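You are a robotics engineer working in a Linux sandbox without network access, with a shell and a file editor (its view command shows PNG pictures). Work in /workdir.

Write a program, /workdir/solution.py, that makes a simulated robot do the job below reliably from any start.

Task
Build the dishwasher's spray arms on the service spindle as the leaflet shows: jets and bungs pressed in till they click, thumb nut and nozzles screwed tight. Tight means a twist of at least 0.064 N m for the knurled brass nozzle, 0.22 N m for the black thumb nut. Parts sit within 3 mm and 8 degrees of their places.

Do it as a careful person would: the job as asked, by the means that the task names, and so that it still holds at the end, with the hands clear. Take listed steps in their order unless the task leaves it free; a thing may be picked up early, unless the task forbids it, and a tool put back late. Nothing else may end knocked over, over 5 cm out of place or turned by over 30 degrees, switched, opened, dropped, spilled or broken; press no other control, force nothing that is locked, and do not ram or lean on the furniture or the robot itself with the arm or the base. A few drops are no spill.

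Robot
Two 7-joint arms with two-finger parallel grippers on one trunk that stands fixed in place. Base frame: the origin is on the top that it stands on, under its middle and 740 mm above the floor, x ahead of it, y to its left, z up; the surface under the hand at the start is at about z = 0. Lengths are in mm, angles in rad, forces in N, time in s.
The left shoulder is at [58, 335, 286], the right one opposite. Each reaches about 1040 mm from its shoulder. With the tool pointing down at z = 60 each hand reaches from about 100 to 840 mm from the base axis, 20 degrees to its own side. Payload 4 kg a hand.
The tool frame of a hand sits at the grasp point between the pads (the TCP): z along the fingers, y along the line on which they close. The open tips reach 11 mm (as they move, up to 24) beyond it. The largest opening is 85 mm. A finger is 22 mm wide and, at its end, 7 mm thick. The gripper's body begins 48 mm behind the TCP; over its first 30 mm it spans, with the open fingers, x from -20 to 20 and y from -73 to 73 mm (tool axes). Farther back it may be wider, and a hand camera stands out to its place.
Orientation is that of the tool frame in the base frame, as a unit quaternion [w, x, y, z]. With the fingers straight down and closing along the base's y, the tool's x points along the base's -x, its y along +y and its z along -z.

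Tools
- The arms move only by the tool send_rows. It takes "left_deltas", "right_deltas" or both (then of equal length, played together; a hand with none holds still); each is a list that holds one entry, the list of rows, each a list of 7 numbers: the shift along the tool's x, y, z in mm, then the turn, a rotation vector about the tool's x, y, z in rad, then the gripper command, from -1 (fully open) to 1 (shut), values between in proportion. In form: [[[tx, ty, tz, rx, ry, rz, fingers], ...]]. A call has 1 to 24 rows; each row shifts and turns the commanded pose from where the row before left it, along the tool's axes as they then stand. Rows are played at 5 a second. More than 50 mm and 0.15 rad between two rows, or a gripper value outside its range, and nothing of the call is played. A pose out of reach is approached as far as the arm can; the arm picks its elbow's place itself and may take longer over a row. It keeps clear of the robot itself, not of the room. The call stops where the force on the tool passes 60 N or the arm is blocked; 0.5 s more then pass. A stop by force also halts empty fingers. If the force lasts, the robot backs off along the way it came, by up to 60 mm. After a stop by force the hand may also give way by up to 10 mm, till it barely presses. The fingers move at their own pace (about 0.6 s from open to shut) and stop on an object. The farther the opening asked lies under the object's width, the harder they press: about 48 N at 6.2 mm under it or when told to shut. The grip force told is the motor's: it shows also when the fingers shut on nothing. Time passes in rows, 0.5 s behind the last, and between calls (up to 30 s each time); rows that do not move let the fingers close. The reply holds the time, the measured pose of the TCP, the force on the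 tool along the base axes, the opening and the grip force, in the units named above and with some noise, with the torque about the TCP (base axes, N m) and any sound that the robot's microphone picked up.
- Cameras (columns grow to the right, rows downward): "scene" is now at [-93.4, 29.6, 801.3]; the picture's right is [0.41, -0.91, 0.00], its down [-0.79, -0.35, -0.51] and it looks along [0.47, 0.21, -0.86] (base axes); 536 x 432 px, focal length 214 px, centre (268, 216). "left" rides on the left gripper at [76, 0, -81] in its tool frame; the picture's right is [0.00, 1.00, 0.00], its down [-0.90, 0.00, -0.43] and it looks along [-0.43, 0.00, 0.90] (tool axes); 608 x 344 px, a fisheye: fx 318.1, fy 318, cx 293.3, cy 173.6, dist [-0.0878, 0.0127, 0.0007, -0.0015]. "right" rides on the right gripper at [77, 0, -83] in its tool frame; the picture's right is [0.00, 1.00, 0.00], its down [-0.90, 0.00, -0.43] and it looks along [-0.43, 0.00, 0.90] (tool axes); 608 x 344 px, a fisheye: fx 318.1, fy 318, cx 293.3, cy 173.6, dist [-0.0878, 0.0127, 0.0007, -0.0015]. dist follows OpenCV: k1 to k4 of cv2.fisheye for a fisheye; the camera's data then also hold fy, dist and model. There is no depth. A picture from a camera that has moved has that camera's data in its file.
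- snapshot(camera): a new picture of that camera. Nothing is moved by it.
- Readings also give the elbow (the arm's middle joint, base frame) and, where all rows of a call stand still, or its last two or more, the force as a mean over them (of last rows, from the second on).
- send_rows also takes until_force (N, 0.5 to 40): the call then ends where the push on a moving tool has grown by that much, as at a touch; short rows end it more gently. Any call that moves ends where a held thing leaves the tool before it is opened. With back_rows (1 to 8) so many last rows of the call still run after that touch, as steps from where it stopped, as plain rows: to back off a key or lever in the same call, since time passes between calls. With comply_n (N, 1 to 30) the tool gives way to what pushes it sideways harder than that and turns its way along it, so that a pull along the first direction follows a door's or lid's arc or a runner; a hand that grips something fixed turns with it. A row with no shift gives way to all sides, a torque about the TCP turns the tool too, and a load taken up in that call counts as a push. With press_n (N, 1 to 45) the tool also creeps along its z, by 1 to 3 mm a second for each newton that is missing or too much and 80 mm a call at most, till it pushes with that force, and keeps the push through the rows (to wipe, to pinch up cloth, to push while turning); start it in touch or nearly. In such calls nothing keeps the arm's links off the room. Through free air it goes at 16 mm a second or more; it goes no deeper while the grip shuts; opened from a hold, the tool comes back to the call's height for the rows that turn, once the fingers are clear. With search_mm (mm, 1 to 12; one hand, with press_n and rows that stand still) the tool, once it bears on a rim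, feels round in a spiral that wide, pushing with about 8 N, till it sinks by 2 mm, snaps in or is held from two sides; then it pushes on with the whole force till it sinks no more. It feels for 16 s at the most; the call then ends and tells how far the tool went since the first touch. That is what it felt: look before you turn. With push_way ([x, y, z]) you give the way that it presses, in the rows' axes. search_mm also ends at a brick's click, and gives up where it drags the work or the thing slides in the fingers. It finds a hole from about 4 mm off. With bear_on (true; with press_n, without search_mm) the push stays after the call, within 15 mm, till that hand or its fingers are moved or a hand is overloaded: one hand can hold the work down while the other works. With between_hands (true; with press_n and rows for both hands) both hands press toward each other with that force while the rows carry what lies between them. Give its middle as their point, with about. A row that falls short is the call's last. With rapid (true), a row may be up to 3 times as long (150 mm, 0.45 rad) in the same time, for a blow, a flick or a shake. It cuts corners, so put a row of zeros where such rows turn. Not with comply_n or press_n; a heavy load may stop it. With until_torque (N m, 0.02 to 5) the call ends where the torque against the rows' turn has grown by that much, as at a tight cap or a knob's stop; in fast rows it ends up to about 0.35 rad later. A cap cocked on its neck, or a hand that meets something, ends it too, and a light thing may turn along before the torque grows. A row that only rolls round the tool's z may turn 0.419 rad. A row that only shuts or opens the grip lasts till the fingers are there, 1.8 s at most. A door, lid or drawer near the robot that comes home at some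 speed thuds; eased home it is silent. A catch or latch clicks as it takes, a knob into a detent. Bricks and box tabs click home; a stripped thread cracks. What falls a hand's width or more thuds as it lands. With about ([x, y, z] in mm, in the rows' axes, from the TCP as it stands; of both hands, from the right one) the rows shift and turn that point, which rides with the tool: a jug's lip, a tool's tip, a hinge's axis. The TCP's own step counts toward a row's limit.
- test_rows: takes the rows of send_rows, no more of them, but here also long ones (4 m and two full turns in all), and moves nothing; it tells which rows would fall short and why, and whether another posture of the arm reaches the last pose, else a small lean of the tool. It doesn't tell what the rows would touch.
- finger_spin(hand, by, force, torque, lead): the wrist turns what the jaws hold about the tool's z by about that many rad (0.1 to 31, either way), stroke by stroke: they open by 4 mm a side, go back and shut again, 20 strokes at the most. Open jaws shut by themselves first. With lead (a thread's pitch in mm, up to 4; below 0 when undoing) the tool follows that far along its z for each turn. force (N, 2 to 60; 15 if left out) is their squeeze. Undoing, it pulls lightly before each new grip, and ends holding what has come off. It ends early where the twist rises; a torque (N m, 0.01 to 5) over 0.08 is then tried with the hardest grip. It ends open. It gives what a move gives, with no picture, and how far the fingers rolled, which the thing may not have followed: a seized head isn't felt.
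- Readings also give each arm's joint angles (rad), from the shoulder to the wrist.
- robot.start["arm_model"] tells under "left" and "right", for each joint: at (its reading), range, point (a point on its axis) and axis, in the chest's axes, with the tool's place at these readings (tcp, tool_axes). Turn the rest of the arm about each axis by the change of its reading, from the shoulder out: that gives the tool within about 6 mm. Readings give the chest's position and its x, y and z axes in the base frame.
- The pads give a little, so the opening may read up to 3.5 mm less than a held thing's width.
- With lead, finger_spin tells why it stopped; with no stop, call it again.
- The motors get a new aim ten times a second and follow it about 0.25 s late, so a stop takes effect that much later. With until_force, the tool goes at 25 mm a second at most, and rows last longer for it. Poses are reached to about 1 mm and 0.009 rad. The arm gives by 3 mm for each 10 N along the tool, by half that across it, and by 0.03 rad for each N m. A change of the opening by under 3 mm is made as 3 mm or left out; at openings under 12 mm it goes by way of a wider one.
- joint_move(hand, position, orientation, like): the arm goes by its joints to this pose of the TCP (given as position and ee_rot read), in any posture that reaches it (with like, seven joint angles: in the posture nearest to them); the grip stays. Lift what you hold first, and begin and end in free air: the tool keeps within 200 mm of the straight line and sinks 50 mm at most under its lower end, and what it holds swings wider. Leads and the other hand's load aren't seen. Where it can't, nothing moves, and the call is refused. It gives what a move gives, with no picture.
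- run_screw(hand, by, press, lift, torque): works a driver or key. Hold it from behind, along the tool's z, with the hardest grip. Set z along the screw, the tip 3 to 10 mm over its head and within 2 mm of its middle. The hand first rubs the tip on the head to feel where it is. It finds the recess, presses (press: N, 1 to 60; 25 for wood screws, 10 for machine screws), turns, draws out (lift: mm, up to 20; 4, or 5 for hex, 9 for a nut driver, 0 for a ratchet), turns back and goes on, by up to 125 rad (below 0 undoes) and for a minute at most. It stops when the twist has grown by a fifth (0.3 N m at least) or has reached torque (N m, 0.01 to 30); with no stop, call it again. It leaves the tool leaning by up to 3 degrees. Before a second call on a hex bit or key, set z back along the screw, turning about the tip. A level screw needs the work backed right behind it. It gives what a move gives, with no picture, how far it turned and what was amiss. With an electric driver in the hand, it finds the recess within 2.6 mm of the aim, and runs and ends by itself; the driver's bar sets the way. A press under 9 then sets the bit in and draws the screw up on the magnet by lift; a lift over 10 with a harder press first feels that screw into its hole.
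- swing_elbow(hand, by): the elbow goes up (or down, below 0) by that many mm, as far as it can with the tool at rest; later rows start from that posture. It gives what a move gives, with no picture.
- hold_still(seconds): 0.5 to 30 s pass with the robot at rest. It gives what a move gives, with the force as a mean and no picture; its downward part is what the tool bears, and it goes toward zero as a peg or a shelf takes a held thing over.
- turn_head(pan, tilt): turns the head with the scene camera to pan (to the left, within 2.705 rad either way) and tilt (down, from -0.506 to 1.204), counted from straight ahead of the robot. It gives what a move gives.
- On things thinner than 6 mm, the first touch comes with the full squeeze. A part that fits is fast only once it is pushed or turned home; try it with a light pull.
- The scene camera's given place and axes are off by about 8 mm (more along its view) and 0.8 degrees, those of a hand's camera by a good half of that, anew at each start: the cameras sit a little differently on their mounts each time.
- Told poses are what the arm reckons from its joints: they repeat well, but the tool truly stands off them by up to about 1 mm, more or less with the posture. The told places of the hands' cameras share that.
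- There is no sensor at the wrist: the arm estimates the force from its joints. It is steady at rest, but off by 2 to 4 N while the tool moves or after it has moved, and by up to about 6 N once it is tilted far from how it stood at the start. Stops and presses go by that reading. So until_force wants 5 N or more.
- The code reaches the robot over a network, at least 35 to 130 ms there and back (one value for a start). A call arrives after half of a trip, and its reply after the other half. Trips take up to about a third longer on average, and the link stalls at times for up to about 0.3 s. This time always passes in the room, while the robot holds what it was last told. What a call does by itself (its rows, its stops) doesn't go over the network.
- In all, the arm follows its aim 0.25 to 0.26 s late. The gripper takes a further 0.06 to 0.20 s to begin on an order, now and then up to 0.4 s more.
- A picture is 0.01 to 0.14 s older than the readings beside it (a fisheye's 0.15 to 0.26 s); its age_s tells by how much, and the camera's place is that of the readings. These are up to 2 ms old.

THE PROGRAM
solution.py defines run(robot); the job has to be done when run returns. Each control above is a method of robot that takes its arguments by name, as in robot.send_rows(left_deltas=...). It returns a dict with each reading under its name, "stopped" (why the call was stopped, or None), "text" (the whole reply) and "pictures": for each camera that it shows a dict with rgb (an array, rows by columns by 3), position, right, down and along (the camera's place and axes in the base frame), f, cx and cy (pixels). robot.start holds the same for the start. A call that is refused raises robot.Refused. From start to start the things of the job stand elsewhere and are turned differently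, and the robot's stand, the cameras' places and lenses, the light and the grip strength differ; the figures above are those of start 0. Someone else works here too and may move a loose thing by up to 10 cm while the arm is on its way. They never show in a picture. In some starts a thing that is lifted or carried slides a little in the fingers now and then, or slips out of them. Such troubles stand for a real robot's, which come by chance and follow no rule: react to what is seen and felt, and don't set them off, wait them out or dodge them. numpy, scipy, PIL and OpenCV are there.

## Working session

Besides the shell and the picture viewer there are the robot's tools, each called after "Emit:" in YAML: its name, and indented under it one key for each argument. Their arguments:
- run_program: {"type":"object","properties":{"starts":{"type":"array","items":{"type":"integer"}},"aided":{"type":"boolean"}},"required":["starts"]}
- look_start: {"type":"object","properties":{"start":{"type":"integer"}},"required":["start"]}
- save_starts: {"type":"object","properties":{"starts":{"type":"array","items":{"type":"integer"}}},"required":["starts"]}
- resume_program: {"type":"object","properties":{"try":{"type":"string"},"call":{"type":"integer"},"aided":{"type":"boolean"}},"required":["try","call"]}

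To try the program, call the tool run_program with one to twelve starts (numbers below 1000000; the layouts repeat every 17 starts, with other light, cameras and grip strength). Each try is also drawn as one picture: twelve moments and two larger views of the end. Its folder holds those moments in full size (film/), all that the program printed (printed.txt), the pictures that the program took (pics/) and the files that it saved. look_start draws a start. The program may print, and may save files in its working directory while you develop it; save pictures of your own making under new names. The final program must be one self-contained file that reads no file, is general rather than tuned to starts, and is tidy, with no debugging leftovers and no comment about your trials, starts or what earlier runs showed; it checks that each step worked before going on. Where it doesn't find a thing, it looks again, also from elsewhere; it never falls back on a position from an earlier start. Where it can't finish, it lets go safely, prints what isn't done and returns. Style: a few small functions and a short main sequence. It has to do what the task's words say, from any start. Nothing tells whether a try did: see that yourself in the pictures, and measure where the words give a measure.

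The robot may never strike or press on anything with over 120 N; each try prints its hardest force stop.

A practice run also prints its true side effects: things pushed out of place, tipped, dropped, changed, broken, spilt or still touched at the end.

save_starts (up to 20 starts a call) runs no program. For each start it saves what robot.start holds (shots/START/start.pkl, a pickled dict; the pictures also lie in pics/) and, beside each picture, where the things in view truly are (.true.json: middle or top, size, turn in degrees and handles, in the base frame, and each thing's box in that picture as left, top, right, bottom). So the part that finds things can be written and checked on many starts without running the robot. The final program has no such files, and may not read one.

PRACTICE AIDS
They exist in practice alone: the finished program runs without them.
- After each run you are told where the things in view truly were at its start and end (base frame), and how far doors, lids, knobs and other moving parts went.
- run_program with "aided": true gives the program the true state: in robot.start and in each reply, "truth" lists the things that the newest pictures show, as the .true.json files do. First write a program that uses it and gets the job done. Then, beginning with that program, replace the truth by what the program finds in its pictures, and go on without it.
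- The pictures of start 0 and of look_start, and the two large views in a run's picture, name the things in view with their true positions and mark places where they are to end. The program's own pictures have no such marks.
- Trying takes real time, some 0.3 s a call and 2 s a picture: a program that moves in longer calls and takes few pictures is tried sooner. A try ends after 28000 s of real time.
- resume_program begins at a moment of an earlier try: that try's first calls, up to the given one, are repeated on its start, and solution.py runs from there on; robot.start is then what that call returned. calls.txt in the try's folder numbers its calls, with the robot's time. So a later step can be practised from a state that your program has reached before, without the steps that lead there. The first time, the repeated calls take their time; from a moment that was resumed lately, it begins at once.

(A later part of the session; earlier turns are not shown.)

```bash
cd /workdir; cat src/d_vision.py src/e_find.py
```

```text
# ---------------------------------------------------------------- pictures

MIRRORING = ("grey", "white", "black")      # the sides of such things take on the green of the bench


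def ramp(value, none, full):
    return np.clip((value - none) / (full - none), 0, 1)


class View:
    """A hand camera's picture, with its colours taken relative to the green of the bench."""

    def __init__(self, arm, picture):
        self.arm = arm
        self.mount = frame(picture["position"], np.transpose([picture[k] for k in ("right", "down", "along")]))
        self.focal, self.centre = np.array([picture["f"], picture["fy"]]), np.array([picture["cx"], picture["cy"]])
        self.bend = [*picture["dist"][::-1], 1]
        rgb = cv2.GaussianBlur(picture["rgb"].astype(np.float32), (0, 0), 0.6)
        self.seen = cv2.erode(self.free_field(rgb), np.ones((7, 7), np.uint8), borderValue=0).astype(np.float32)
        red, green, blue = cv2.split(rgb / self.bench_colour(rgb[self.seen > 0]))
        self.light = (red + green + blue) / 3
        self.purple = ((red + blue) / 2 - green) / (self.light + 0.1)
        self.warm = (red - blue) / (self.light + 0.1)
        bench = (1 - self.share("any")) * self.seen
        self.light /= (cv2.blur(self.light * bench, (61, 61)) + 0.03) / (cv2.blur(bench, (61, 61)) + 0.03)

    def free_field(self, rgb):
        """The pixels inside the lens circle that the fingers leave free."""
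        free = np.ones(rgb.shape[:2], np.uint8)
        _, labels = cv2.connectedComponents((cv2.blur(rgb, (3, 3)).max(2) < 6).astype(np.uint8))
        free[np.isin(labels, labels[[0, 0, -1, -1], [0, -1, 0, -1]]) & (labels > 0)] = 0
        balls = carried(self.arm.pose, hand_balls(round(self.arm.opening))[:-len(HAND)])
        sizes = (balls[:, 3] + 4) * self.focal[0] / np.linalg.norm(balls[:, :3] - self.pose[:3, 3], axis=1)
        for (u, v), size in zip(self.project(balls[:, :3]), sizes):
            cv2.circle(free, (int(u), int(v)), int(size), 0, -1)
        return free

    def hide(self, solids):
        """Leaves out of the picture what some solids cover."""
        corners = np.array(list(product((-1, -0.5, 0, 0.5, 1), (-1, 1), (-1, 1))))[:, None]
        for middle, half, radius in solids:
            pixels = self.project(apply(middle, (corners * half + circle(radius + 1.5, 12)).reshape(-1, 3)))
            cv2.fillConvexPoly(self.seen, cv2.convexHull(pixels.astype(np.int32)), 0)

    @staticmethod
    def bench_colour(pixels):
        pixels = pixels[::5] + 1
        tint = pixels / pixels[:, 1:2]
        green = (pixels[:, 1] > 45) & (tint[:, 0] < 1.03) & (tint[:, 2] < 0.95) & (tint[:, 0] + tint[:, 2] < 1.8)
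        if green.sum() < 200:
            return np.float32([125, 138, 107])
        return np.median(tint[green], 0) * np.percentile(pixels[green, 1], 70).astype(np.float32)

    @property
    def pose(self):
        return self.mount @ self.arm.lens

    def project(self, points):
        pose = self.pose
        local = (points - pose[:3, 3]) @ pose[:3, :3]
        out = np.hypot(local[..., 0], local[..., 1]) + 1e-9
        tilt = np.minimum(np.arctan2(out, local[..., 2]), 1.5)
        return local[..., :2] * (tilt * np.polyval(self.bend, tilt ** 2) / out)[..., None] * self.focal + self.centre

    def drowns(self, colour, point):
        """Tells whether a white part would be lost in the glare round a point."""
        pixels = self.project(point + circle(26, 18))[None]
        return colour == "white" and np.sum(sample(self.seen, pixels) * np.sign(sample(self.light, pixels) - 1.6)) > 0

    def share(self, colour):
        """How well each pixel has a colour: 0 for not at all, 1 or more for clearly."""
        purple, warm, light = self.purple, self.warm, self.light
        if colour == "blue":
            return ramp(-warm, 0.25, 0.7)
        if colour == "red":
            return ramp(purple, 0.22, 0.42) * ramp(warm, 0.2, 0.6)
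        if colour == "brass":
            return ramp(warm - 3 * purple, 0.25, 0.85)
        if colour == "wood":
            return ramp(warm, 0.2, 0.5)
        if colour == "any":
            return np.maximum(ramp(purple, 0.02, 0.11), ramp(np.abs(warm), 0.2, 0.5))
        plain = ramp(np.abs(warm), 0.5, 0.3)
        if colour == "black":
            return ramp(cv2.blur(purple, (3, 3)), 0.025, 0.09) * plain * ramp(light, 1, 0.7)
        if colour == "white":
            return ramp(purple, 0.04, 0.105) * plain * np.log(np.maximum(light / 0.7, 1)) / 0.5
        return ramp(purple, 0.05, 0.125)


def sample(image, pixels):
    return cv2.remap(image, pixels.astype(np.float32), None, cv2.INTER_LINEAR)


def outline(view, kind, pose):
    """Points on a thing's silhouette, their pixels, and the way out of it there."""
    eye, hulls, found = view.pose[:3, 3], [], []
    for piece in kind.pieces:
        corners = apply(pose, piece)
        up = np.abs(pose[2, :3]).argmax()
        if kind.colour in MIRRORING and (abs(pose[2, 2]) > 0.8 or not kind.round):
            corners = corners[(piece - kind.middle)[:, up] * pose[2, up] > 0]
        flat = ((corners - eye)[:, :2] * eye[2] / (eye[2] - corners[:, 2:])).astype(np.float32)
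        order = cv2.convexHull(flat, returnPoints=False).ravel()
        hulls.append(np.column_stack([corners, flat])[[*order, order[0]]])
    for hull in hulls:
        along = np.append(0, np.linalg.norm(np.diff(hull[:, 3:], axis=0), axis=1).cumsum())
        stops = np.linspace(0, along[-1], int(min(along[-1] / 1.5, 150)), endpoint=False)
        points = np.column_stack([np.interp(stops, along, column) for column in hull.T])
        pixels = view.project(points[:, :3])
        ways = unit(np.roll(pixels, -1, 0) - np.roll(pixels, 1, 0))[:, ::-1] * [-1, 1]
        outer = [all(cv2.pointPolygonTest(other[:, 3:].astype(np.float32), point[3:].tolist(), False) < 0
                     for other in hulls if other is not hull) for point in points]
        found.append(np.column_stack([points[:, :3], pixels, ways])[outer])
    return np.split(np.vstack(found), [3, 5], 1)


def edges(view, share, kind, pose, within):
    """For the visible points of the silhouette: how far out the picture's edge lies, and how clear it is."""
    points, pixels, ways = outline(view, kind, pose)
    steps = np.arange(-within - 3, within + 3.1, 0.25)
    lines = pixels[:, None] + ways[:, None] * steps[:, None]
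    seen = sample(view.seen, lines[:, len(steps) // 2 + np.array([-8, 8])]).min(1) > 0.99
    slope = np.arange(-12, 13) * np.exp(-(np.arange(-12, 13) / 6.5) ** 2)
    drop = -ndimage.correlate1d(sample(share, lines), slope / slope[13:].sum())[:, 12:-12]
    drop *= sample(view.seen, lines)[:, 12:-12]
    best = (drop * (1 - 0.4 * (steps[12:-12] / within) ** 2)).argmax(1)
    return points[seen], ways[seen], steps[12:-12][best][seen], drop[np.arange(len(best)), best][seen], seen.mean()


def match(kind, pose, shares):
    """How clearly a thing shows at a pose, from 0 to 1; shares holds the colour's share for each view."""
    clear, weights, most = [], [], 0
    for view, share in shares.items():
        ray = view.pose[:3, 3] - pose[:3, 3]
        zoom = max(0.75 * view.focal[0] / np.linalg.norm(ray), 1)
        _, _, miss, drop, seen = edges(view, share, kind, pose, round(5 * zoom) / 2)
        most = max(most, seen if kind.round else 1)
        if len(miss) > 10:
            glare = np.clip(np.median(miss) / zoom, -1.25, 0.5)
            clear += list(ramp(drop, 0.1, 0.65) * np.exp(-(miss / zoom - glare) ** 2))
            weights += [unit(ray)[2] ** 2 / (ray @ ray)] * len(miss)
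    return np.average(clear, weights=weights) * min(0.3 + most, 1) if len(clear) > 15 else 0.0


def fit(kind, pose, shares, within=(6, 3, 1.5), roam=50, rise=0.1, lean=0.2, lens_of=None):
    """Lays a thing's silhouette on the edges in the pictures, searching so many mm to either side.

    roam, rise and lean tell how far its place, height and tilt may give.
    With lens_of, that arm's camera mount is fitted too.
    """
    lens = [8, 8, 8, 0.02, 0.02, 0.02] if lens_of else [1e-6] * 6
    stiff = np.array([roam, roam, rise, np.radians(lean), np.radians(lean), roam / 100, *lens, 1]) ** -2.0
    total = np.zeros(13)
    for span in within:
        middle, rows, misses, clear = apply(pose, kind.middle), [], [], []
        for view, share in shares.items():
            eye, axes = view.pose[:3, 3], view.pose[:3, :3]
            width = round(max(span * view.focal[0] / np.linalg.norm(eye - middle), 2))
            points, ways, miss, drop, _ = edges(view, share, kind, pose, width)
            slope = np.einsum("nkj,nj->nk", view.project(points[:, None] + np.eye(3)) - view.project(points)[:, None], ways)
            rows.append(np.column_stack([slope, np.cross(points - middle, slope), -slope @ axes,
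                                         -np.cross(points - eye, slope) @ axes, np.ones(len(points))]))
            misses.append(miss)
            clear.append(ramp(drop, 0.15, 0.6))
        rows, misses, clear = np.vstack(rows), np.concatenate(misses) - total[12], np.concatenate(clear)
        step = np.zeros(13)
        for tolerance in span * np.array([2, 1, 0.6, 0.4, 0.4]):
            weights = clear / (1 + ((misses - rows @ step) / tolerance) ** 2) ** 2
            step = np.linalg.solve(rows.T * weights @ rows + np.diag(stiff), rows.T @ (weights * misses) - stiff * total)
        total += step
        pose = frame(middle + step[:3], Rotation.from_rotvec(step[3:6]).as_matrix()) @ shift(*-middle) @ pose
        if lens_of:
            lens_of.lens = lens_of.lens @ frame(step[6:9], Rotation.from_rotvec(step[9:12]).as_matrix())
    return pose


# ---------------------------------------------------------------- finding things

PLAN = np.stack(np.meshgrid(np.arange(-20, 760, 2.0), np.arange(-800, 1100, 2.0), [0], indexing="ij"), -1)[:, :, 0]


def plan_of(kind, views, measure):
    """A measure of a kind's colour all over the bench, as seen from above."""
    level = PLAN + UP * (kind.height if kind.colour in MIRRORING else 11)
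    total, weights = np.zeros(PLAN.shape[:2], np.float32), 0.02
    for view in views:
        pixels = view.project(level)
        seen = sample(view.seen, pixels)
        weight = seen * unit(view.pose[:3, 3] - level)[..., 2].astype(np.float32) ** 4
        total, weights = total + weight * measure(sample(view.share(kind.colour), pixels), seen), weights + weight
    return total / weights


def roundness(radius, plan, seen):
    """For each place of a plan: on how much of a circle round it the colour falls off sharply."""
    slopes, votes = np.dstack(np.gradient(plan)), 0
    for way in circle(1, 16)[:, :2].astype(np.float32):
        drop = ramp(slopes @ -way, 0, 0.15) * seen
        votes += np.max([np.roll(drop, np.round(way * (radius + more) / -2).astype(int), (0, 1)) for more in (-2, 0, 2)], 0)
    return votes / 16


def likeness(kind, plan, a):
    """For each place of a plan: how much more colour lies on a kind's footprint than around it."""
    size = int(kind.span / 2) + 9
    body = np.zeros((2 * size + 1,) * 2, np.uint8)
    corners = apply(turn("z", a), np.vstack(kind.pieces))[:, 1::-1] / 2 + size
    cv2.fillConvexPoly(body, cv2.convexHull(corners.round().astype(np.int32)), 1)
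    away = ndimage.distance_transform_edt(1 - body)
    rim = (away > 2) & (away < 7)
    return cv2.filter2D(plan, -1, body / body.sum() - rim / rim.sum())


def spots(kind, views, least=0.15):
    """Places (x, y, heading) at which the pictures look like a kind, best first."""
    headings = [0] if kind.round else np.arange(-90, 90, 5)
    if kind.round and kind.colour in MIRRORING:     # the stand's plate can be as white or as black
        scores = [plan_of(kind, views, partial(roundness, kind.width / 2))]
    else:
        plan = plan_of(kind, views, lambda share, _: share)
        scores = [likeness(kind, plan, a) for a in headings]
    best = np.max(scores, 0)
    peaks = np.argwhere((best == ndimage.maximum_filter(best, int(kind.width / 2))) & (best > least))
    return [(*PLAN[i, j, :2], headings[np.argmax([score[i, j] for score in scores])])
            for i, j in sorted(peaks, key=lambda peak: -best[tuple(peak)])]


def lying(kind, x, y, floor, a):
    """A round part on its side with its head towards a; its own x points up."""
    return shift(x, y, floor + kind.width / 2) @ turn("z", a + 180) @ turn("y", -90) @ shift(z=-kind.height / 2)


def turned_over(kind):
    return shift(z=kind.height) @ turn("x", 180)


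def rolled_up(pose):
    """A round part's pose, turned about its axis so that its own x points up as far as it can."""
    return pose @ turn("z", heading(pose[2]))


def rolled(kind, degrees):
    """A spray arm on the bench, turned about its length."""
    pose = turn("x", degrees) @ shift(*-kind.middle)
    return shift(z=-apply(pose, kind.pieces[0])[:, 2].min()) @ pose


def rests(kind, x, y, floor, a):
    """The ways a thing may have come to rest at a place."""
    poses = [shift(x, y, floor) @ turn("z", a)]
    if kind.round:
        poses += [lying(kind, x, y, floor, a) for a in range(0, 360 if len(kind.pieces) > 1 else 180, 45)]
    elif kind.hold:
        poses += [poses[0] @ turn("y", taper) @ rolled(kind, 90) for taper in (-2, 0, 2)]
    if len(kind.pieces) > 1:
        poses.append(shift(x, y, floor + kind.height) @ DOWN)
    return poses


def clearest(views, colour, point, count=4):
    """The views that show a point best, each with its share of a colour."""
    rays = {view: view.pose[:3, 3] - point for view in views
            if sample(view.seen, view.project(point[None, None]))[0, 0] and not view.drowns(colour, point)}
    ranked = sorted(rays, key=lambda view: np.linalg.norm(rays[view]) / unit(rays[view])[2])
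    return {view: view.share(colour) for view in ranked[:count]}


def right_way_round(kind, pose, views):
    """A lying part's pose or its reverse, whichever the pictures favour one by one."""
    reverse = pose @ turned_over(kind)
    singles = [{view: share} for view, share in clearest(views, kind.colour, pose[:3, 3], 6).items()]
    return max(pose, reverse, key=lambda p: sum(match(kind, fit(kind, p, one, (4, 3, 1.5)), one) for one in singles))


def right_way_up(pose, views):
    """The wash arm's pose or the one turned over, whichever has its blue rings where the pictures show them."""
    rings = np.vstack([circle(7, 12) + [x, 0, WASH_ARM.height] for x in JET_HOLES])

    def blue(pose, view):
        points = apply(pose, rings)
        pixels, facing = view.project(points)[None], np.maximum(unit(view.pose[:3, 3] - points) @ pose[:3, 2], 0)
        return (sample(view.seen, pixels) * facing * (sample(cv2.dilate(view.share("blue"), None), pixels) - 0.1)).sum()

    return max(pose, pose @ turned_over(WASH_ARM), key=lambda p: sum(blue(p, view) for view in views))


def doubt(kind, pose):
    """What speaks against a part standing on its head or on a narrow rim."""
    if pose[2, 2] < -0.8:
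        return 0.1
    return max(0.6 - kind.height / kind.width, 0) if kind.round and pose[2, 2] < 0.5 else 0


def identify(kind, views, spot, things):
    """The best pose for a thing of a kind near a spot, and how clearly it shows there."""
    x, y, a = spot
    shares = clearest(views, kind.colour, np.array([x, y, 11.0]), 4 if kind.round else 8)
    if not shares:
        return None, 0
    under = [(thing.kind.height, thing.inside([x, y, 0])) for thing in things if not thing.kind.hold]
    floors = [z for z, depth in under if depth > -3] + ([0] if all(depth < 10 for _, depth in under) else [])
    within = (14, 8, 4, 2, 1.5) if not kind.round else (kind.width / 3, 4, 3, 1.5)
    poses = [fit(kind, pose, shares, within) for floor in floors for pose in rests(kind, x, y, floor, a)]
    scores = [match(kind, pose, shares) - doubt(kind, pose) for pose in poses]
    pose, score = poses[np.argmax(scores)], max(scores)
    if not kind.hold:
        return pose, score
    if len(kind.pieces) > 1 and abs(pose[2, 2]) < 0.5 and score > 0.3:
        pose = fit(kind, right_way_round(kind, pose, views), shares, (3, 1.5))
    leaning = fit(kind, pose, shares, within, rise=4, lean=20)
    better = match(kind, leaning, shares) - doubt(kind, leaning)
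    if angle(leaning[:3, 2], pose[:3, 2]) > (10 if kind.round else 1.5) and better > score + 0.12:
        pose, score = leaning, better
    return rolled_up(pose) if kind.round else right_way_up(pose, shares) if kind is WASH_ARM else pose, score


def detect(kind, count, views, things, allowed):
    """Up to so many things of a kind that are none of the known things."""
    def free(x, y, others):
        solids = [s for t in others if t.loose or not kind.round or kind.colour in MIRRORING for s in t.solids]
        return clearance(np.array([x, y, 12 if kind.round else 10, 3.0]), solids) > 0

    places = [spot for spot in spots(kind, views) if allowed(*spot[:2]) and free(*spot[:2], things)]
    found = []
    for pose, score in sorted((identify(kind, views, spot, things) for spot in places[:count + 5]), key=lambda pair: -pair[1]):
        if score > 0.45 and len(found) < count and free(*apply(pose, kind.middle)[:2], found):
            found.append(Thing(kind, pose, kind.hold > 0, tuple(views), score))
    return found


def covered(thing):
    """The cells of the bench under a thing and just around it."""
    local = np.abs(apply(inv(thing.pose), FLOOR + thing.middle * UP) - thing.kind.middle)
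    return (local < thing.kind.size / 2 + 12).all(-1)


def clutter(views, things):
    """How high something may stand on each cell of the bench, leaving out the known things."""
    benches = {view: cv2.erode(np.uint8((cv2.blur(view.share("any"), (3, 3)) < 0.3) * view.seen), np.ones((5, 5)))
               for view in views}
    heights, standing = np.zeros(FLOOR.shape[:2]), np.ones(FLOOR.shape[:2], bool)
    for thing in things:
        standing &= ~covered(thing)
    for z in np.arange(CELL / 2, TALLEST, CELL):
        for view, bench in benches.items():
            u, v = np.clip(view.project(FLOOR[standing] + UP * z), 0, np.subtract(bench.shape[::-1], 1)).astype(int).T
            standing[standing] = bench[v, u] == 0
        heights += standing * CELL
    return heights
```

```bash
cd /workdir; cat src/f_plan.py src/g_look.py
```

```text
# ---------------------------------------------------------------- planning

TRAVEL = 155    # the height of the finger tips on their way from one place to the next
HOVER = 45      # how far above a grip the hand looks at the thing
SKIM = 1.3      # the finger tips' distance from what a thing lies on


@dataclass
class Grip:
    pose: np.ndarray    # of the tool in the thing's frame
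    width: float
    cost: float = 0
    entry: float = 0    # how far the hand comes in from the side, to reach under something

    @property
    def free_foot(self):
        """How far the thing's foot stands out below the fingers."""
        return apply(self.pose, [[x, 0, reach(self.width)] for x in (-PAD, PAD)])[:, 2].min()


@dataclass
class Descent:
    """How an arm brings its hand straight down to a pose."""
    arm: Arm
    pose: np.ndarray
    top: np.ndarray
    joints: np.ndarray
    opening: float
    cost: float
    aside: np.ndarray   # from the pose to where the hand comes down


def cheapest(options):
    return min(filter(None, options), key=lambda option: option.cost, default=None)


def pinch(width, tilt, x, z):
    """The tool leaning by tilt from z towards x, with the lower corner of the finger tips at (x, z)."""
    return shift(x, 0, z) @ turn("y", tilt) @ DOWN @ shift(PAD, 0, -reach(width))


def aliases(kind, pose):
    """The poses in which a thing looks the same."""
    if abs(pose[2, 2]) > 0.5 or not kind.round:
        return [pose @ turn("z", a) for a in range(0, 360, 10 if kind.round else 180)]
    return [pose] if len(kind.pieces) > 1 else [pose, pose @ turned_over(kind)]


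def building_grips(kind, pose):
    """Grips that leave a part's foot free."""
    width, flip = kind.width, turn("z", 180)
    if not kind.round:
        return [Grip(pinch(width, tilt, x + PAD, kind.hold), width, abs(x) / 60 + abs(tilt) / 40)
                for tilt, x in product((0, 20, 35), (-70, -40, -25, 25, 40, 70)) if pose[2, 2] > 0.5]
    if pose[2, 2] > 0.5:
        return [Grip(pinch(width, 0, PAD, kind.hold), width)] + [
            Grip(pinch(width, tilt, x, kind.hold) @ side, width, tilt / 50)
            for (tilt, x), side in product(((18, 7), (32, 4), (45, 3)), (np.eye(4), flip))]
    if pose[2, 2] > -0.5:
        return [Grip(pinch(width, tilt, 2 * PAD * np.cos(np.radians(tilt)) - width / 2 + SKIM, z), width, 0.5 * (z < 8))
                for tilt, z in ((58, 5.5), (65, 5.5), (69, 8.5), (74, 8.5), (80, 8.5))]
    return []


def moving_grips(kind, pose):
    """Grips that only serve to take a thing somewhere else."""
    sides = np.eye(4), turn("z", 180)
    if pose[2, 2] > 0.5:
        return building_grips(kind, pose)
    if not kind.round:
        roll, width, height = (180, kind.width, kind.height) if pose[2, 2] < -0.5 else (90, kind.height, kind.width)
        return [Grip(inv(rolled(kind, roll)) @ pinch(width, 0, x + PAD, height - 12) @ side, width, abs(x) / 30)
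                for x, side in product((0, 20, -20, 40, -40), sides)]
    if pose[2, 2] < -0.5:
        return [Grip(pinch(kind.width, 135, SKIM - kind.width / 2, kind.height - 17) @ side, kind.width) for side in sides]
    corners, grips = np.vstack(kind.pieces), []
    leans = (0, 11), (0, 16), (10, 9), (15, 16), (20, 6), (30, 4), (40, 2), (55, 0), (68, -2), (78, -3)
    for a, (tilt, x), side in product(range(0, 360, 15), leans, sides):
        ground = shift(-kind.width / 2, 0, 0.55 * kind.height) @ turn("y", 90) @ turn("z", a)
        across = apply(inv(ground), corners)[:, 1]
        width = np.ptp(across)
        for roll in (0, 12, -12) if tilt < 20 else (0,):
            axle = ground @ shift(0, across.min() + width / 2, kind.width / 2) @ turn("x", roll)
            grips.append(Grip(axle @ pinch(width, tilt, x, SKIM + abs(roll) / 3 - kind.width / 2) @ side, width,
                              tilt / 50 + (x > PAD) / 2 + abs(roll) / 10 + 1.5 * (a % 90 > 0) + 0.7 * (a % 180 > 0),
                              entry=50 * (tilt > 50)))
    return grips


def descent(scene, arm, pose, grip, thing=None, near=None):
    """How an arm gets its fingers round a thing for a grip at a pose, in a posture near some joint angles, or None."""
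    near = arm.joints if near is None else near
    gap, aside = partial(scene.gap, skip=thing), unit(pose[:3, 2] * [-1, -1, 0]) * grip.entry
    foot = shift(*aside) @ pose
    top = shift(z=max(TRAVEL - apply(pose, UP * reach(grip.width))[2], 60)) @ foot
    way = [top, shift(z=HOVER) @ foot, pose]
    if not np.isfinite(arm.posture(way, near)[1]):
        return None
    for spare in (14, 7) if grip.width else (0,):
        hand = hand_balls(round(grip.width + spare))
        if gap(carried([shift(*aside * i / 5) @ pose for i in range(5 if grip.entry else 1)], hand)) < 0.2:
            continue
        room = gap(carried([shift(z=h) @ foot for h in (4, 12, 25, 45, 70, 100)], hand))
        if room > (4 if spare > 7 else 1.2):
            joints, effort = arm.posture(way, near, gap)
            cost = grip.cost + effort + 0.4 * max(5 - room, 0) + 0.4 * (spare == 7) + scene.whim()
            return None if joints is None else Descent(arm, pose, top, joints, grip.width + spare, cost, aside)
    return None


def descent_to(scene, arm, grip, kind, pose, thing=None, near=None):
    """The best descent that puts a grip on a thing at a pose."""
    return cheapest(descent(scene, arm, alias @ grip.pose, grip, thing, near) for alias in aliases(kind, pose))


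@dataclass
class Carry:
    thing: Thing
    grip: Grip
    take: Descent
    leave: Descent

    @property
    def cost(self):
        return self.take.cost + self.leave.cost + 0.7 * self.take.arm.parked


def seatings(scene, seat, attitude):
    """For a part that stands or lies so: the grips with which it can be seated, each with its descent."""
    options = [(grip, descent_to(scene, arm, grip, seat.kind, seat.pose(scene.stand, seat.lowest(grip))))
               for arm, grip in product(scene.ready, building_grips(seat.kind, attitude))]
    return sorted((option for option in options if option[1]), key=lambda option: option[1].cost)


def best_carry(scene, thing, pose, options):
    """The best way to take a thing from a pose to its seat, or None."""
    best = None
    for grip, leave in options:
        if best is None or leave.cost + grip.cost < best.cost:
            take = descent_to(scene, leave.arm, grip, thing.kind, pose, thing, leave.joints)
            best = cheapest([best, take and Carry(thing, grip, take, leave)])
    return best


def plan_building(scene, seat, things):
    """The best way to take one of some things straight to a seat, or None."""
    attitudes = {round(thing.pose[2, 2]): thing.pose for thing in things}
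    options = {up: seatings(scene, seat, pose) for up, pose in attitudes.items()}
    return cheapest(best_carry(scene, thing, thing.pose, options[round(thing.pose[2, 2])]) for thing in things)


def free_grounds(scene, arm, thing):
    """For one roomy place on the bench after another, the ways in which a thing could be turned there."""
    kind, y = thing.kind, scene.stand.middle[1]
    x_half, y_half = np.array([kind.span, kind.span if kind.round else kind.width / 2]) + 40
    footprint = fill((-x_half, x_half), (-y_half, y_half), (3, 19), 8)
    places = np.array([(x, y + dy, 0) for x in range(180, 521, 30) for dy in range(-390, 391, 30)])
    effort = (np.abs(np.linalg.norm((places - arm.shoulder)[:, :2], axis=1) - 430)
              + 0.4 * np.linalg.norm(places - thing.middle, axis=1))
    for place in places[effort.argsort()]:
        grounds = [shift(*place) @ turn("z", a) for a in range(0, 360, 360 if kind.round and thing.pose[2, 2] > 0.5 else 30)]
        grounds = [ground for ground in grounds if scene.gap(carried(ground, footprint), thing) > 2]
        if grounds:
            yield grounds


def leaving_attitudes(thing):
    """How a thing is let go, and how it is taken up later; a spray arm is leant till it falls over by a quarter turn."""
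    kind, up = thing.kind, thing.pose[2, 2]
    if up > 0.5:
        return np.eye(4), np.eye(4)
    if kind.round:
        return lying(kind, 0, 0, 0, 0), lying(kind, 0, 0, 0, 0)
    return rolled(kind, 45) if up > -0.5 else shift(z=20) @ rolled(kind, 105), np.eye(4)


def plan_leaving(scene, take, thing, grip, seat):
    """The best descent that leaves a thing on the free bench, such that it can be taken from there to a seat."""
    first, later = leaving_attitudes(thing)
    options = seatings(scene, seat, later)
    for grounds in islice(free_grounds(scene, take.arm, thing), 0, 90, 3):
        leaves = []
        for ground in grounds:
            leave = descent_to(scene, take.arm, grip, thing.kind, ground @ first, thing, take.joints)
            onward = leave and best_carry(scene, thing, ground @ later, options)
            if onward:
                leave.cost += onward.cost
                leaves.append(leave)
        if leaves:
            return cheapest(leaves)
    return None


def plan_moving(scene, thing, seat):
    """A way to move a thing to where it is easier to take, or None."""
    takes = []
    for grip in sorted(moving_grips(thing.kind, thing.pose), key=lambda grip: grip.cost):
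        if len(takes) > 3 and grip.cost > min(cost for cost, _, _ in takes):
            break
        for arm in scene.ready:
            take = descent_to(scene, arm, grip, thing.kind, thing.pose, thing)
            if take:
                takes.append((take.cost + 0.7 * arm.parked, grip, take))
    for _, grip, take in sorted(takes, key=lambda option: option[0])[:4]:
        leave = plan_leaving(scene, take, thing, replace(grip, entry=0), seat)
        if leave:
            return Carry(thing, grip, take, leave)
    return None


# ---------------------------------------------------------------- looking

OVERVIEW = [(340, 380, 0), (300, 700, 45), (560, 640, 30), (640, 330, 0), (580, 40, -20), (330, 60, -45)]
STOCK = {BIG_BLOCK: 1, SMALL_BLOCK: 1, WASH_ARM: 1, RINSE_ARM: 1, JET: 6, BUNG: 2, NOZZLE: 2, RING: 1, SLEEVE: 1, NUT: 1}


def look(arm):
    time.sleep(0.3)     # pictures lag behind the arm
    return View(arm, arm.robot.snapshot(camera=arm.side)["pictures"][arm.side])


def camera_over(point, height, side, lean=0):
    """Tool poses from which the hand's camera sees a point from a side, from above or leaning down to it."""
    over = shift(*point[:2]) @ turn("z", side) @ turn("y", lean) @ shift(z=height)
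    return [over @ turn("y", tilt) @ shift(45) @ CAMERA_AHEAD for tilt in (0, -15, 15)]


def overview(scene, arm):
    """Pictures of the bench before one arm, from above all that may stand on it."""
    views, mirror = [], np.sign(arm.shoulder[1])
    for x, y, a in OVERVIEW:
        if not scene.stand or abs(y * mirror - scene.stand.middle[1]) < 600:
            if scene.visit(arm, [shift(x, y * mirror, TALLEST + 55) @ turn("z", a * mirror) @ CAMERA_AHEAD]):
                views.append(look(arm))
    return views


def find_stand(scene, views):
    for spot in spots(PLATE, views, 0.6):
        pose, score = identify(PLATE, views, spot, [])
        if score > 0.3:
            ahead = heading(pose[:, 0]) + 180 * (pose[0, 0] < 0)
            scene.stand = Thing(PLATE, shift(*pose[:2, 3]) @ turn("z", ahead), loose=False)
            return scene.things.append(scene.stand)


def calibrate(scene, arm, views):
    """Looks at the stand from all sides to learn how the camera sits on the hand; returns the pictures that can be trusted."""
    stand, close = scene.stand, []
    out = unit((stand.middle - arm.shoulder) * [1, 1, 0])
    for side, height in ((135, 190), (45, 230), (-45, 190), (-135, 230)):
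        if any(scene.visit(arm, camera_over(stand.middle - out * back, height, heading(out) + side)) for back in (0, 90, 170)):
            close.append(look(arm))
    if len(close) < 3:
        return []
    shares = {view: view.share(PLATE.colour) for view in views + close}
    pose = fit(PLATE, stand.pose, shares, (12, 8, 5, 3, 2, 1.5, 1.5), 0.02 if scene.ready else 50, 0.01, 0.01, arm)
    if match(PLATE, pose, shares) < 0.5:
        return []
    stand.pose = pose
    scene.ready.append(arm)
    return views + close


def in_work_area(scene, middle, far, x, y):
    """Tells whether a place near a point belongs to this job, rather than to the next one or to the leaflet."""
    i, j = np.round((np.array([x, y]) - CORNER[:2]) / CELL).astype(int)
    return np.hypot(x - middle[0], y - middle[1]) < far and abs(y - scene.stand.middle[1]) < 520 and scene.heights[i, j] < 100


def survey(scene):
    """Finds the stand, the parts, and what else is in the way."""
    views = []
    for arm in scene.arms:
        arm.nudge(UP * max(TALLEST + 55 - arm.pose[2, 3], 0), 40)
    for arm in scene.arms:
        if not scene.stand or np.linalg.norm((scene.stand.middle - arm.shoulder)[:2]) < 830:
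            scene.use(arm)
            wide = overview(scene, arm)
            if not scene.stand:
                find_stand(scene, wide)
            if scene.stand:
                scene.set_clutter(clutter(views + wide, scene.things))
                views += calibrate(scene, arm, wide)
    if not scene.ready:
        raise Setback("the stand is not to be seen")
    scene.set_clutter(clutter(views, scene.things))
    for view in views:
        view.hide(scene.fixtures)
    for kind, count in STOCK.items():
        scene.things += detect(kind, count, views, scene.things, partial(in_work_area, scene, scene.stand.middle, np.inf))
    scene.set_clutter(clutter(views, scene.things))
    for kind, count in STOCK.items():
        if kind.hold:
            scene.lost += [Thing(kind, scene.stand.pose)] * (count - sum(thing.kind is kind for thing in scene.things))


def glance(scene, point, side, lean):
    """A picture of a place on the bench, by whichever arm gets there."""
    for arm in sorted(scene.ready, key=lambda arm: np.linalg.norm(point - arm.shoulder) + 300 * arm.parked):
        out = unit((point - arm.shoulder) * [1, 1, 0])
        scene.use(arm)
        arm.asked = FULL
        for height, along in product((200, 280), (0, 90, -90, 170)):
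            if scene.visit(arm, camera_over(point + out * along, height, side + (0 if lean else heading(out)), lean)):
                arm.fingers(FULL)
                view = look(arm)
                return [view]
    return []


def lookalikes(scene, kind):
    """The solids of known things that the colour does not tell from a kind."""
    return [s for thing in scene.things for s in thing.solids
            if thing.kind.colour == kind.colour or kind.colour == "grey" and thing.kind.colour in MIRRORING]


def seek(scene, kind, near):
    """Looks for one more thing of a kind: near a place, under the spray arms, and all over the bench."""
    looks = [(np.array([x, scene.stand.middle[1] + y, 0]), (60, -60), 0) for x in (210, 450) for y in range(-400, 401, 200)]
    looks += [(apply(scene.stand.pose @ SPINDLE, [0, y, 0]), (155, 205), 40) for y in (70, -70)]
    looks.sort(key=lambda item: np.linalg.norm(item[0] - near))
    found = []
    for place, sides, lean in [(near * [1, 1, 0], (60, -60), 0), *looks]:
        views = [view for side in sides for view in glance(scene, place, side + 10 * scene.whim(), lean)]
        for view in views:
            view.hide(scene.fixtures + lookalikes(scene, kind))
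        for middle, far in (near, 15), (place, 110 if lean else 190):
            found += detect(kind, 1, views, scene.things, partial(in_work_area, scene, middle, far))
        if any(thing.score > 0.7 for thing in found):
            break
    if not found:
        raise Setback(f"a {kind.name} is not to be found")
    thing = max(found, key=lambda thing: thing.score)
    thing.sure = np.linalg.norm(thing.middle - near) < 3
    scene.things.append(thing)
    scene.set_clutter(scene.heights * ~(covered(thing) & (scene.heights < 60)))


def close_look(scene, arm, thing):
    """Mends a thing's pose by a picture from just above it; returns the move that the hand's aim needs."""
    kind, before, view = thing.kind, thing.pose, look(arm)
    view.hide(scene.fixtures)
    close, views = {view: view.share(kind.colour)}, (*thing.views, view)
    if len(edges(view, close[view], kind, before, 1)[0]) < 20 or view.drowns(kind.colour, thing.middle):
        return np.eye(4)
    pose = fit(kind, before, close, (6, 4, 2, 1.5))
    there = match(kind, pose, close) > 0.45
    if kind.round:
        there = there and (thing.sure or not lies_otherwise(scene, kind, pose, views))
        spin = Rotation.align_vectors([pose[:3, 2]], [before[:3, 2]])[0].as_matrix()
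        pose = frame(apply(pose, kind.middle), spin) @ shift(*-thing.middle) @ before
    else:
        pose = fit(kind, pose, clearest(views, kind.colour, thing.middle, 6), (6, 3, 1.5))
    if there and np.linalg.norm(apply(pose, kind.middle) - thing.middle) < (5 if kind.round else 3):
        thing.pose = pose
    elif not thing.sure:
        thing.gone = True
        raise Setback(f"the {kind.name} does not lie as it did")
    return thing.pose @ inv(before)


def lies_otherwise(scene, kind, pose, views):
    """Tells whether the pictures favour another attitude for a round part."""
    other, score = identify(kind, views, (*apply(pose, kind.middle)[:2], 0), scene.things)
    tilt = angle(other[:3, 2], pose[:3, 2])
    if tilt > 150:
        return len(views) > 1 and len(kind.pieces) > 1 and abs(pose[2, 2]) < 0.5
    return len(views) > 1 and tilt > 15 and score > match(kind, pose, clearest(views, kind.colour, pose[:3, 3])) + 0.03


def has_slid(arm):
    """Tells by a picture whether a small coloured part has slid along the finger pads."""
    view, kind = look(arm), arm.load.kind
    share, slides, steps = ramp(view.share(kind.colour), 0, 0.3), np.arange(-12, 13), np.arange(-14, 15, 2)
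    scores = np.zeros(len(slides))
    for i, slide in enumerate(slides):
        points, pixels, ways = outline(view, kind, arm.pose @ shift(slide) @ inv(arm.grip))
        between = np.abs(apply(inv(arm.pose), points)[:, 1]) < kind.width / 4
        scores[i] = np.mean(-np.sign(steps) * sample(share, pixels[between, None] + ways[between, None] * steps[:, None]))
    return scores.max() > scores[np.abs(slides) <= 3].max() + 0.05
```

```bash
cd /workdir; cat src/h_steps.py; cat dev.py drop.py lg.sh mk.sh mkd.sh build.sh
```

```text
# ---------------------------------------------------------------- handling

def come_over(scene, way, height):
    """Brings the hand to a height above the end of a descent."""
    arm = way.arm
    scene.use(arm)
    if arm.load:
        depth = scene.leeway(arm, way.top)
        scene.travel(arm, shift(z=-depth) @ way.top, arm.raised(way.joints, -depth))
    else:
        scene.travel(arm, way.top, way.joints)
        arm.asked = way.opening
    if not arm.glide(shift(*way.aside + UP * height) @ way.pose, 25):
        raise Setback("something is in the hand's way")


def rise(arm, height=TRAVEL):
    """Takes the hand up into free air, the way that it came."""
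    if arm.aside.any():
        aside, arm.aside = arm.aside, np.zeros(3)
        arm.nudge(aside + UP * 2, 5)
    tips = apply(arm.pose, UP * reach(arm.opening))[2]
    if tips < height - 5:
        arm.nudge(UP * 12, 6)
        arm.nudge(UP * max(height - tips - 12, 0), 25)


def reach_round(arm, pose, aside):
    """Brings the open fingers round a thing; tells whether they got there."""
    if arm.lower(shift(*aside) @ pose) > 3:
        return False
    if arm.reply["stopped"]:
        arm.nudge(UP)
    if aside.any():
        arm.aside = aside
        arm.glide(pose, 4, until_force=8)
    return np.linalg.norm((arm.pose - pose)[:3, 3]) < 5


def take(scene, carry):
    way, thing = carry.take, carry.thing
    arm = way.arm
    come_over(scene, way, HOVER)
    pose = close_look(scene, arm, thing) @ way.pose
    thing.views, thing.sure, thing.gone = (), False, True
    arm.glide(shift(*way.aside + UP * (thing.kind.height + 6)) @ pose, 15)
    if not reach_round(arm, pose, way.aside):
        raise Setback(f"the fingers do not get round the {thing.kind.name}")
    if not arm.close_on(carry.grip.width, 0.8 * min(thing.kind.width, carry.grip.width)):
        arm.fingers(way.opening)
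        raise Setback(f"the fingers missed the {thing.kind.name}")
    if not thing.kind.round:
        arm.fingers(0)
    arm.load, arm.grip, arm.held, arm.origin = thing, carry.grip.pose, arm.opening, way
    thing.gone = False
    rise(arm, TRAVEL - scene.leeway(arm, way.top))


def let_go(arm, opening):
    if arm.load:
        arm.unload()
    arm.fingers(opening)
    rise(arm)


def put_down(scene, leave):
    """Leaves the held thing on the bench."""
    arm, thing = leave.arm, leave.arm.load
    come_over(scene, leave, 18)
    pose = shift(*leave.aside) @ leave.pose
    arm.lower(shift(z=-1) @ pose)
    if abs(pose[2, 1]) > 0.5:
        arm.aside, thing.gone = -25 * pose[:3, 2], True
    let_go(arm, leave.opening)
    thing.pose = pose @ inv(arm.grip)


def feel_in(arm, goal):
    """Feels for the hole that the held part bears beside, and sets it straight again; tells whether it went in."""
    sank = "sank" in (arm.press(12, search_mm=7)["stopped"] or "")
    if angle(arm.pose[:3, 1], goal[:3, 1]) + angle(arm.pose[:3, 2], goal[:3, 2]) > 1.5:
        arm.glide(shift(*((arm.pose - goal) @ inv(arm.grip))[:3, 3]) @ goal)
    return sank


def wiggle(arm):
    """Turns a spray arm to and fro on the spindle; tells whether it dropped between the stand's cheeks."""
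    pivot, height = apply(inv(arm.grip), [0, 0, 0]), arm.pose[2, 3]
    for degrees in (1, -2, 3.5, -5):
        rows = [[0, 0, 0, *np.radians(degrees) / 8 * arm.pose[2, :3]]] * 8
        arm.press(6, rows, about=pivot.tolist())
        if height - arm.pose[2, 3] > 3:
            return True
    return False


def work_down(arm, seat, goal, depth):
    """Lowers the held part to a goal so deep below the rim, feeling its way wherever it catches."""
    above, limit = arm.lower(shift(z=-2) @ goal) - 2, min(depth - 4, 5)
    while above > limit:
        found = feel_in(arm, goal) or (not seat.kind.round and 5 < arm.pose[2, 3] - goal[2, 3] < 18 and wiggle(arm))
        before, above = above, arm.lower(shift(z=goal[2, 3] - 2 - arm.pose[2, 3]) @ arm.pose) - 2
        limit = min(depth - (0 if found else 2), 5)
        if above > max(limit, before - 5):
            raise Setback(f"the {seat.kind.name} does not go down")


def bring_in(scene, carry, seat):
    """Takes the held part onto the spindle or into its hole."""
    arm, depth = carry.leave.arm, seat.rim - seat.lowest(carry.grip)
    come_over(scene, carry.leave, depth + 10)
    if (seat.x or seat.y) and seat.slides < 2 and has_slid(arm):
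        seat.slides += 1
        raise Setback(f"the {seat.kind.name} has slid in the fingers")
    arm.fingers(0)
    work_down(arm, seat, carry.leave.pose, depth)


def fell_in(carry):
    """Feels whether a part that slipped out right over its seat has landed there."""
    way, width = carry.leave, carry.grip.width
    arm = way.arm
    if not carry.thing.gone or np.linalg.norm((arm.pose - way.pose)[:2, 3]) > 10:
        return False
    arm.fingers(way.opening)
    there = arm.glide(shift(z=arm.pose[2, 3] - way.pose[2, 3]) @ way.pose) and arm.lower(way.pose) < 3
    there = there and arm.close_on(width, width - 2.5)
    arm.fingers(way.opening)
    return there


def insert(scene, carry, seat):
    """Leaves the held part on the spindle or in its hole."""
    seat.clicks, seat.turned = scene.clicks, 0
    try:
        bring_in(scene, carry, seat)
    except Setback:
        if not fell_in(carry):
            raise
    seat.part, carry.thing.loose, carry.thing.gone = carry.thing, False, False
    let_go(carry.leave.arm, carry.leave.opening)
    seat.part.pose = seat.pose(scene.stand, seat.rest)


def descent_on(scene, seat, grips, sweep=0):
    """The best descent on a seated part; with sweep, the hand needs room to turn by so much either way."""
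    ways = [descent(scene, arm, alias @ grip.pose, grip, seat.part)
            for arm, grip, alias in product(scene.ready, grips, aliases(seat.kind, seat.part.pose))]
    for way in filter(None, ways):
        way.cost += 0.7 * way.arm.parked
        swept = [way.pose @ turn("z", a) for a in np.linspace(-sweep, sweep, sweep // 8)]
        if sweep:
            way.cost += max(4 - scene.gap(carried(swept, hand_balls(round(way.opening))), seat.part), 0)
    if not any(ways):
        raise Setback(f"no hand gets at the {seat.kind.name}")
    return cheapest(ways)


def press_home(scene, seat):
    """Presses on a part's head with shut fingers till it clicks."""
    way = descent_on(scene, seat, [Grip(pinch(0, 0, PAD, seat.kind.height), 0)])
    arm = way.arm
    come_over(scene, way, 10)
    if abs(arm.lower(shift(z=-6) @ way.pose) - 5.5) > 4.5 and scene.clicks == seat.clicks:
        raise Misplaced(f"the {seat.kind.name} does not stand in its hole")
    for force in (25, 35, 45):
        if scene.clicks == seat.clicks or force == 25:
            arm.press(force, np.zeros((8, 6)))
    for _ in range(6):
        if scene.clicks == seat.clicks and arm.force[2] < 53:
            arm.nudge(arm.force * [0.1, 0.1, 0] - UP * 1.5, 0.8)
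    rise(arm)
    if scene.clicks == seat.clicks:
        raise Setback(f"the {seat.kind.name} does not click")


def screw_tight(scene, seat):
    """Turns a part down its thread till the twist rises."""
    kind = seat.kind
    way = descent_on(scene, seat, [Grip(pinch(kind.width, 0, PAD, kind.hold), kind.width)], 180)
    arm, whole = way.arm, 2 * np.pi * (seat.rest - seat.home) / seat.lead
    come_over(scene, way, kind.height + 4)
    if arm.lower(way.pose) > 3:
        raise Misplaced(f"the {kind.name} stands askew")
    arm.fingers(0)
    if abs(arm.opening - kind.width) > 3:
        arm.fingers(way.opening)
        raise Misplaced(f"the {kind.name} is not on its thread")
    tight, limit = False, seat.turned + 1.4 * whole
    for _ in range(8):
        if not tight and seat.turned < limit:
            reply = arm.do("finger_spin", hand=arm.side, by=25, force=15, lead=seat.lead, torque=seat.twist)
            seat.turned += reply["fingers rolled"]
            tight = "twist" in (reply["stopped"] or "") and reply["fingers rolled"] < 2
    arm.fingers(way.opening)
    rise(arm)
    if not tight or seat.turned < 0.7 * whole:
        raise Setback(f"the {kind.name} does not screw tight")


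# ---------------------------------------------------------------- the job

TRIES = 12


def move_aside(scene, things, seat):
    """Takes one of some things to the free bench, if need be from closer and closer to the clutter."""
    for margin, thing in product((CELL / 2, 0, -CELL / 2, -CELL), things):
        scene.margin = margin
        carry = plan_moving(scene, thing, seat)
        scene.margin = CELL / 2
        if carry:
            take(scene, carry)
            return put_down(scene, carry.leave)
    for thing in things:
        thing.gone = True
    raise Setback(f"no hand gets at the {seat.kind.name}")


def empty_hands(scene):
    """Lifts the hands into free air, and puts back what they hold."""
    for arm in scene.arms:
        rise(arm)
        if arm.load:
            thing = arm.load
            put_down(scene, arm.origin)
            thing.gone = True


def recover(scene):
    """Gets the hands empty and finds again what has gone astray."""
    empty_hands(scene)
    scene.lost += [thing for thing in scene.things if thing.gone]
    scene.things = [thing for thing in scene.things if not thing.gone]
    while scene.lost:
        seek(scene, scene.lost[0].kind, scene.lost[0].middle)
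        scene.lost.pop(0)


def persist(scene, seat, step):
    """Does a step, and after a setback tries it again."""
    for scene.setbacks in range(TRIES):
        try:
            recover(scene)
            return step(scene, seat)
        except Setback as setback:
            if isinstance(setback, Misplaced):
                seat.part.gone, seat.part = True, None
            note(scene, setback)
            if scene.setbacks == TRIES - 1:
                raise


def clear_stand(scene, seat):
    """Moves the parts of a kind off the stand, before the spray arms cover them."""
    for thing in list(scene.things):
        if thing.loose and thing.kind is seat.kind and scene.stand.inside(thing.middle) > 0:
            move_aside(scene, [thing], seat)


def fit_part(scene, seat):
    for _ in range(3):
        if seat.part is None:
            things = [thing for thing in scene.things if thing.loose and thing.kind is seat.kind]
            carry = plan_building(scene, seat, things)
            if carry:
                take(scene, carry)
                insert(scene, carry, seat)
            else:
                move_aside(scene, things, seat)
                recover(scene)
    if seat.part is None:
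        raise Setback(f"the {seat.kind.name} cannot be brought to its place")
    if seat.home < seat.rest:
        (screw_tight if seat.lead else press_home)(scene, seat)
    seat.part.pose = seat.pose(scene.stand, seat.home)


def note(scene, text):
    pass


def withdraw(scene):
    """Lets go of all and draws the hands back."""
    with suppress(Setback):
        empty_hands(scene)
    for arm in scene.arms:
        with suppress(Setback):
            if arm.load:
                arm.lower(shift(z=-arm.pose[2, 3]) @ arm.pose)
                let_go(arm, arm.opening + 14)
            scene.park(arm)


def run(robot):
    scene, todo = Scene([Arm(robot, "left"), Arm(robot, "right")]), leaflet()
    try:
        survey(scene)
        for seat in {seat.kind: seat for seat in todo}.values():
            persist(scene, seat, clear_stand)
        while todo:
            persist(scene, todo[0], fit_part)
            todo.pop(0)
    except Setback as setback:
        print(f"Stopped, as {setback}. Not done:", ", ".join(seat.kind.name for seat in todo))
    withdraw(scene)


# ======== development tail (logging only) ========
import pickle as _pk, traceback as _tb
np.set_printoptions(precision=1, suppress=True, linewidth=170)
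_L = open('log.txt', 'w', buffering=1); _S = dict(t=0, n=0, views=[], truth=None)
def _log(*a): print('%7.1f' % _S['t'], *a, file=_L)
def note(sc, text):
    _log('!! SETBACK', text); print('%.0f setback: %s' % (_S['t'], text))
    _pk.dump(dict(things=[(t.kind.name, t.pose, t.loose) for t in sc.things], H=sc.heights, joints=[a.joints for a in sc.arms], ready=[a.side for a in sc.ready]), open('scene%d.pkl' % _S['t'], 'wb'))
class _Proxy:
    def __init__(s, r): s._r = r; s.start = r.start; s.Refused = r.Refused
    def __getattr__(s, name):
        def call(**k):
            _S['n'] += 1
            try: o = getattr(s._r, name)(**k)
            except s.Refused as e: _log('   #%d' % _S['n'], name, 'REFUSED', e); raise
            _S['t'] = o.get('time', _S['t'])
            if name == 'snapshot': _S['truth'] = o.get('truth'); _S['pic'] = o['pictures'][k['camera']]; return o
            side = k.get('hand') or ('left' if 'left_deltas' in k else 'right')
            ex = ' | '.join(l for l in o['text'].split('\n') if not l.startswith(('left_', 'right_', 'chest', 'head', 'time')) and 'joints allow' not in l)
            ex = ex.replace("the force on the tool changed by as much as was asked; the commanded pose now lies on the row's line, as far along as the tool got", 'FORCE')
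            opts = {a: (np.round(b, 2).tolist() if not isinstance(b, str) else b) for a, b in k.items() if a not in ('hand', 'left_deltas', 'right_deltas', 'position', 'orientation', 'like', 'push_way')}
            _log('   #%d' % _S['n'], name[:5], side[0], opts or '', np.array(o[side + '_position']), 'F', np.array(o[side + '_force']), 'w', o[side + '_opening'], 'g%.0f' % o[side + '_grasp_force'], ex[:330])
            return o
        return call
def _true(kind, near):
    c = [t for t in _S['truth'] or [] if kind.name in t['name'] and 'leaf' not in t['name']]
    if not c: return ''
    t = min(c, key=lambda t: np.linalg.norm(np.array(t['centre']) - near))
    return 'TRUE err %s tilt %d yaw %d' % (near - t['centre'], t['tilt'], t['yaw'])
def _th(t): return '%s %s tilt %.0f hd %.1f' % (t.kind.name, t.middle, angle(t.pose[:3, 2], UP), heading(-t.pose[:3, 2] if t.kind.round else t.pose[:3, 0]))
def _wrap(name, before=None, after=None):
    f = globals()[name]
    def g(*a, **k):
        if before: _log(name, before(*a, **k))
        t = time.process_time(); r = f(*a, **k)
        if after: _log(name, '->', after(r, *a, **k), '(%.1fs)' % (time.process_time() - t))
        return r
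    globals()[name] = g
def _carry(c, *a): return c and '%s by %s tilt %.0f/%.0f grip %.1f cost %.1f/%.1f spare %.0f/%.0f to %s' % (_th(c.thing), c.take.arm.side, angle(c.take.pose[:3, 2], -UP), angle(c.leave.pose[:3, 2], -UP), c.grip.cost, c.take.cost, c.leave.cost, c.take.opening - c.grip.width, c.leave.opening - c.grip.width, c.leave.pose[:3, 3])
def _keep(v, arm):
    _S['views'].append(dict(side=arm.side, pic=dict(_S['pic']), pose=arm.pose, w=arm.opening, truth=_S['truth'], lens=arm.lens, time=_S['t'], n=_S['n'])); return 'view %d' % (len(_S['views']) - 1)
_wrap('look', after=_keep)
_wrap('plan_building', after=_carry); _wrap('plan_moving', after=_carry)
_wrap('survey', after=lambda r, sc: '\n' + '\n'.join('      ' + _th(t) for t in sc.things) + '\n' + str([(a.side, a.lens[:3, 3]) for a in sc.ready]))
_wrap('seek', lambda sc, k, near: (k.name, near), lambda r, sc, k, near: _th(sc.things[-1]) + ' score %.2f ' % sc.things[-1].score + _true(k, sc.things[-1].middle))
_wrap('close_look', after=lambda r, sc, arm, t: '%s moved %s %s' % (_th(t), t.middle - apply(inv(r), t.middle), _true(t.kind, t.middle)))
_wrap('insert', lambda sc, c, s: (s.kind.name, s.x, s.y, c.leave.pose[:3, 3]))
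for _n in ('press_home', 'screw_tight', 'fit_part'): _wrap(_n, lambda sc, s: (s.kind.name, s.x, s.y))
_wrap('put_down', lambda sc, l: l.pose[:3, 3]); _wrap('wiggle', lambda *a: ''); _wrap('take', lambda sc, c: c.take.pose[:3, 3])
_run = run
def run(robot):
    try: _run(_Proxy(robot))
    except Exception: _log(_tb.format_exc()); raise
    finally: _pk.dump(_S['views'], open('views.pkl', 'wb')); print('time %.0f, cpu %.0f' % (_S['t'], time.process_time()))


# ======== practice harness: lets go of parts on purpose, to exercise the recoveries ========
import os as _os
_START = int(_os.getcwd().split('start')[-1]); _rng = np.random.default_rng(_START)
_left = {RING: 1, WASH_ARM: 1, JET: 3, BUNG: 2, SLEEVE: 1, RINSE_ARM: 1, NUT: 1, NOZZLE: 2}
_ROLL = _START % 2 == 0
TRIES = 6
_bring = bring_in
def bring_in(scene, carry, seat):
    arm, way = carry.leave.arm, carry.leave
    if _left[seat.kind] > 0:
        _left[seat.kind] -= 1
        if not seat.kind.round and _ROLL:
            a = _rng.choice([-1, 1]) * (60 if _START % 4 else 115); part = arm.pose @ inv(arm.grip); m = apply(part, seat.kind.middle)
            arm.nudge(UP * (20 if abs(a) < 90 else 70), 20); part = arm.pose @ inv(arm.grip)
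            for sgn in (1, -1):
                goal = part @ shift(*seat.kind.middle) @ turn('x', sgn * a) @ shift(*-seat.kind.middle) @ arm.grip
                if scene.gap(carried(goal, ROUGH), arm.load) > 5 and arm.postures(goal) is not None: break
            arm.glide(goal); _log('HARNESS rolls', a)
        else:
            scene.use(arm); depth = scene.leeway(arm, way.top)
            path = scene.route(arm, arm.raised(way.joints, -depth))
            f = _rng.uniform(0.45 if seat.kind.round else 0.1, 0.97) * (len(path) - 1); i = int(f)
            path = [*path[:i + 1], path[i] + (f - i) * (path[i + 1] - path[i])]
            for a, b in zip(path, path[1:]): arm.swing(a, b)
        _log('HARNESS drops', seat.kind.name, apply(arm.pose @ inv(arm.grip), seat.kind.middle))
        arm.fingers(arm.opening + 14)
        raise Setback('harness: not let go')
    _bring(scene, carry, seat)
_persist = persist
def persist(scene, seat, step):
    try: _persist(scene, seat, step)
    except Setback as e:
        print('HARNESS skips', seat.kind.name, e); _log('HARNESS skips', seat.kind.name, e)
        scene.lost = []; scene.things = [t for t in scene.things if not t.gone]
        if seat.kind is WASH_ARM: raise
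#!/bin/sh
# lg.sh run from to : compact log between two times
awk -v a=$2 -v b=$3 '$1+0>=a && $1+0<=b' runs/$1/log.txt | grep -v 'look -> view' | sed -e 's/send_ //' -e "s/{'until_force': 8}/uf/" -e 's/stopped in row [0-9]* ([a-z]* hand)://' -e 's/  */ /g' -e 's/\[ /[/g' | cut -c1-${4:-230}
sh /workdir/build.sh; cat /workdir/sol.py /workdir/dev.py > /workdir/solution.py; python3 -m pyflakes /workdir/sol.py 2>/dev/null; python3 -c "import ast;ast.parse(open('/workdir/solution.py').read())"
sh /workdir/mk.sh; cat /workdir/drop.py >> /workdir/solution.py
cat /workdir/src/[a-z]_*.py > /workdir/sol.py
```

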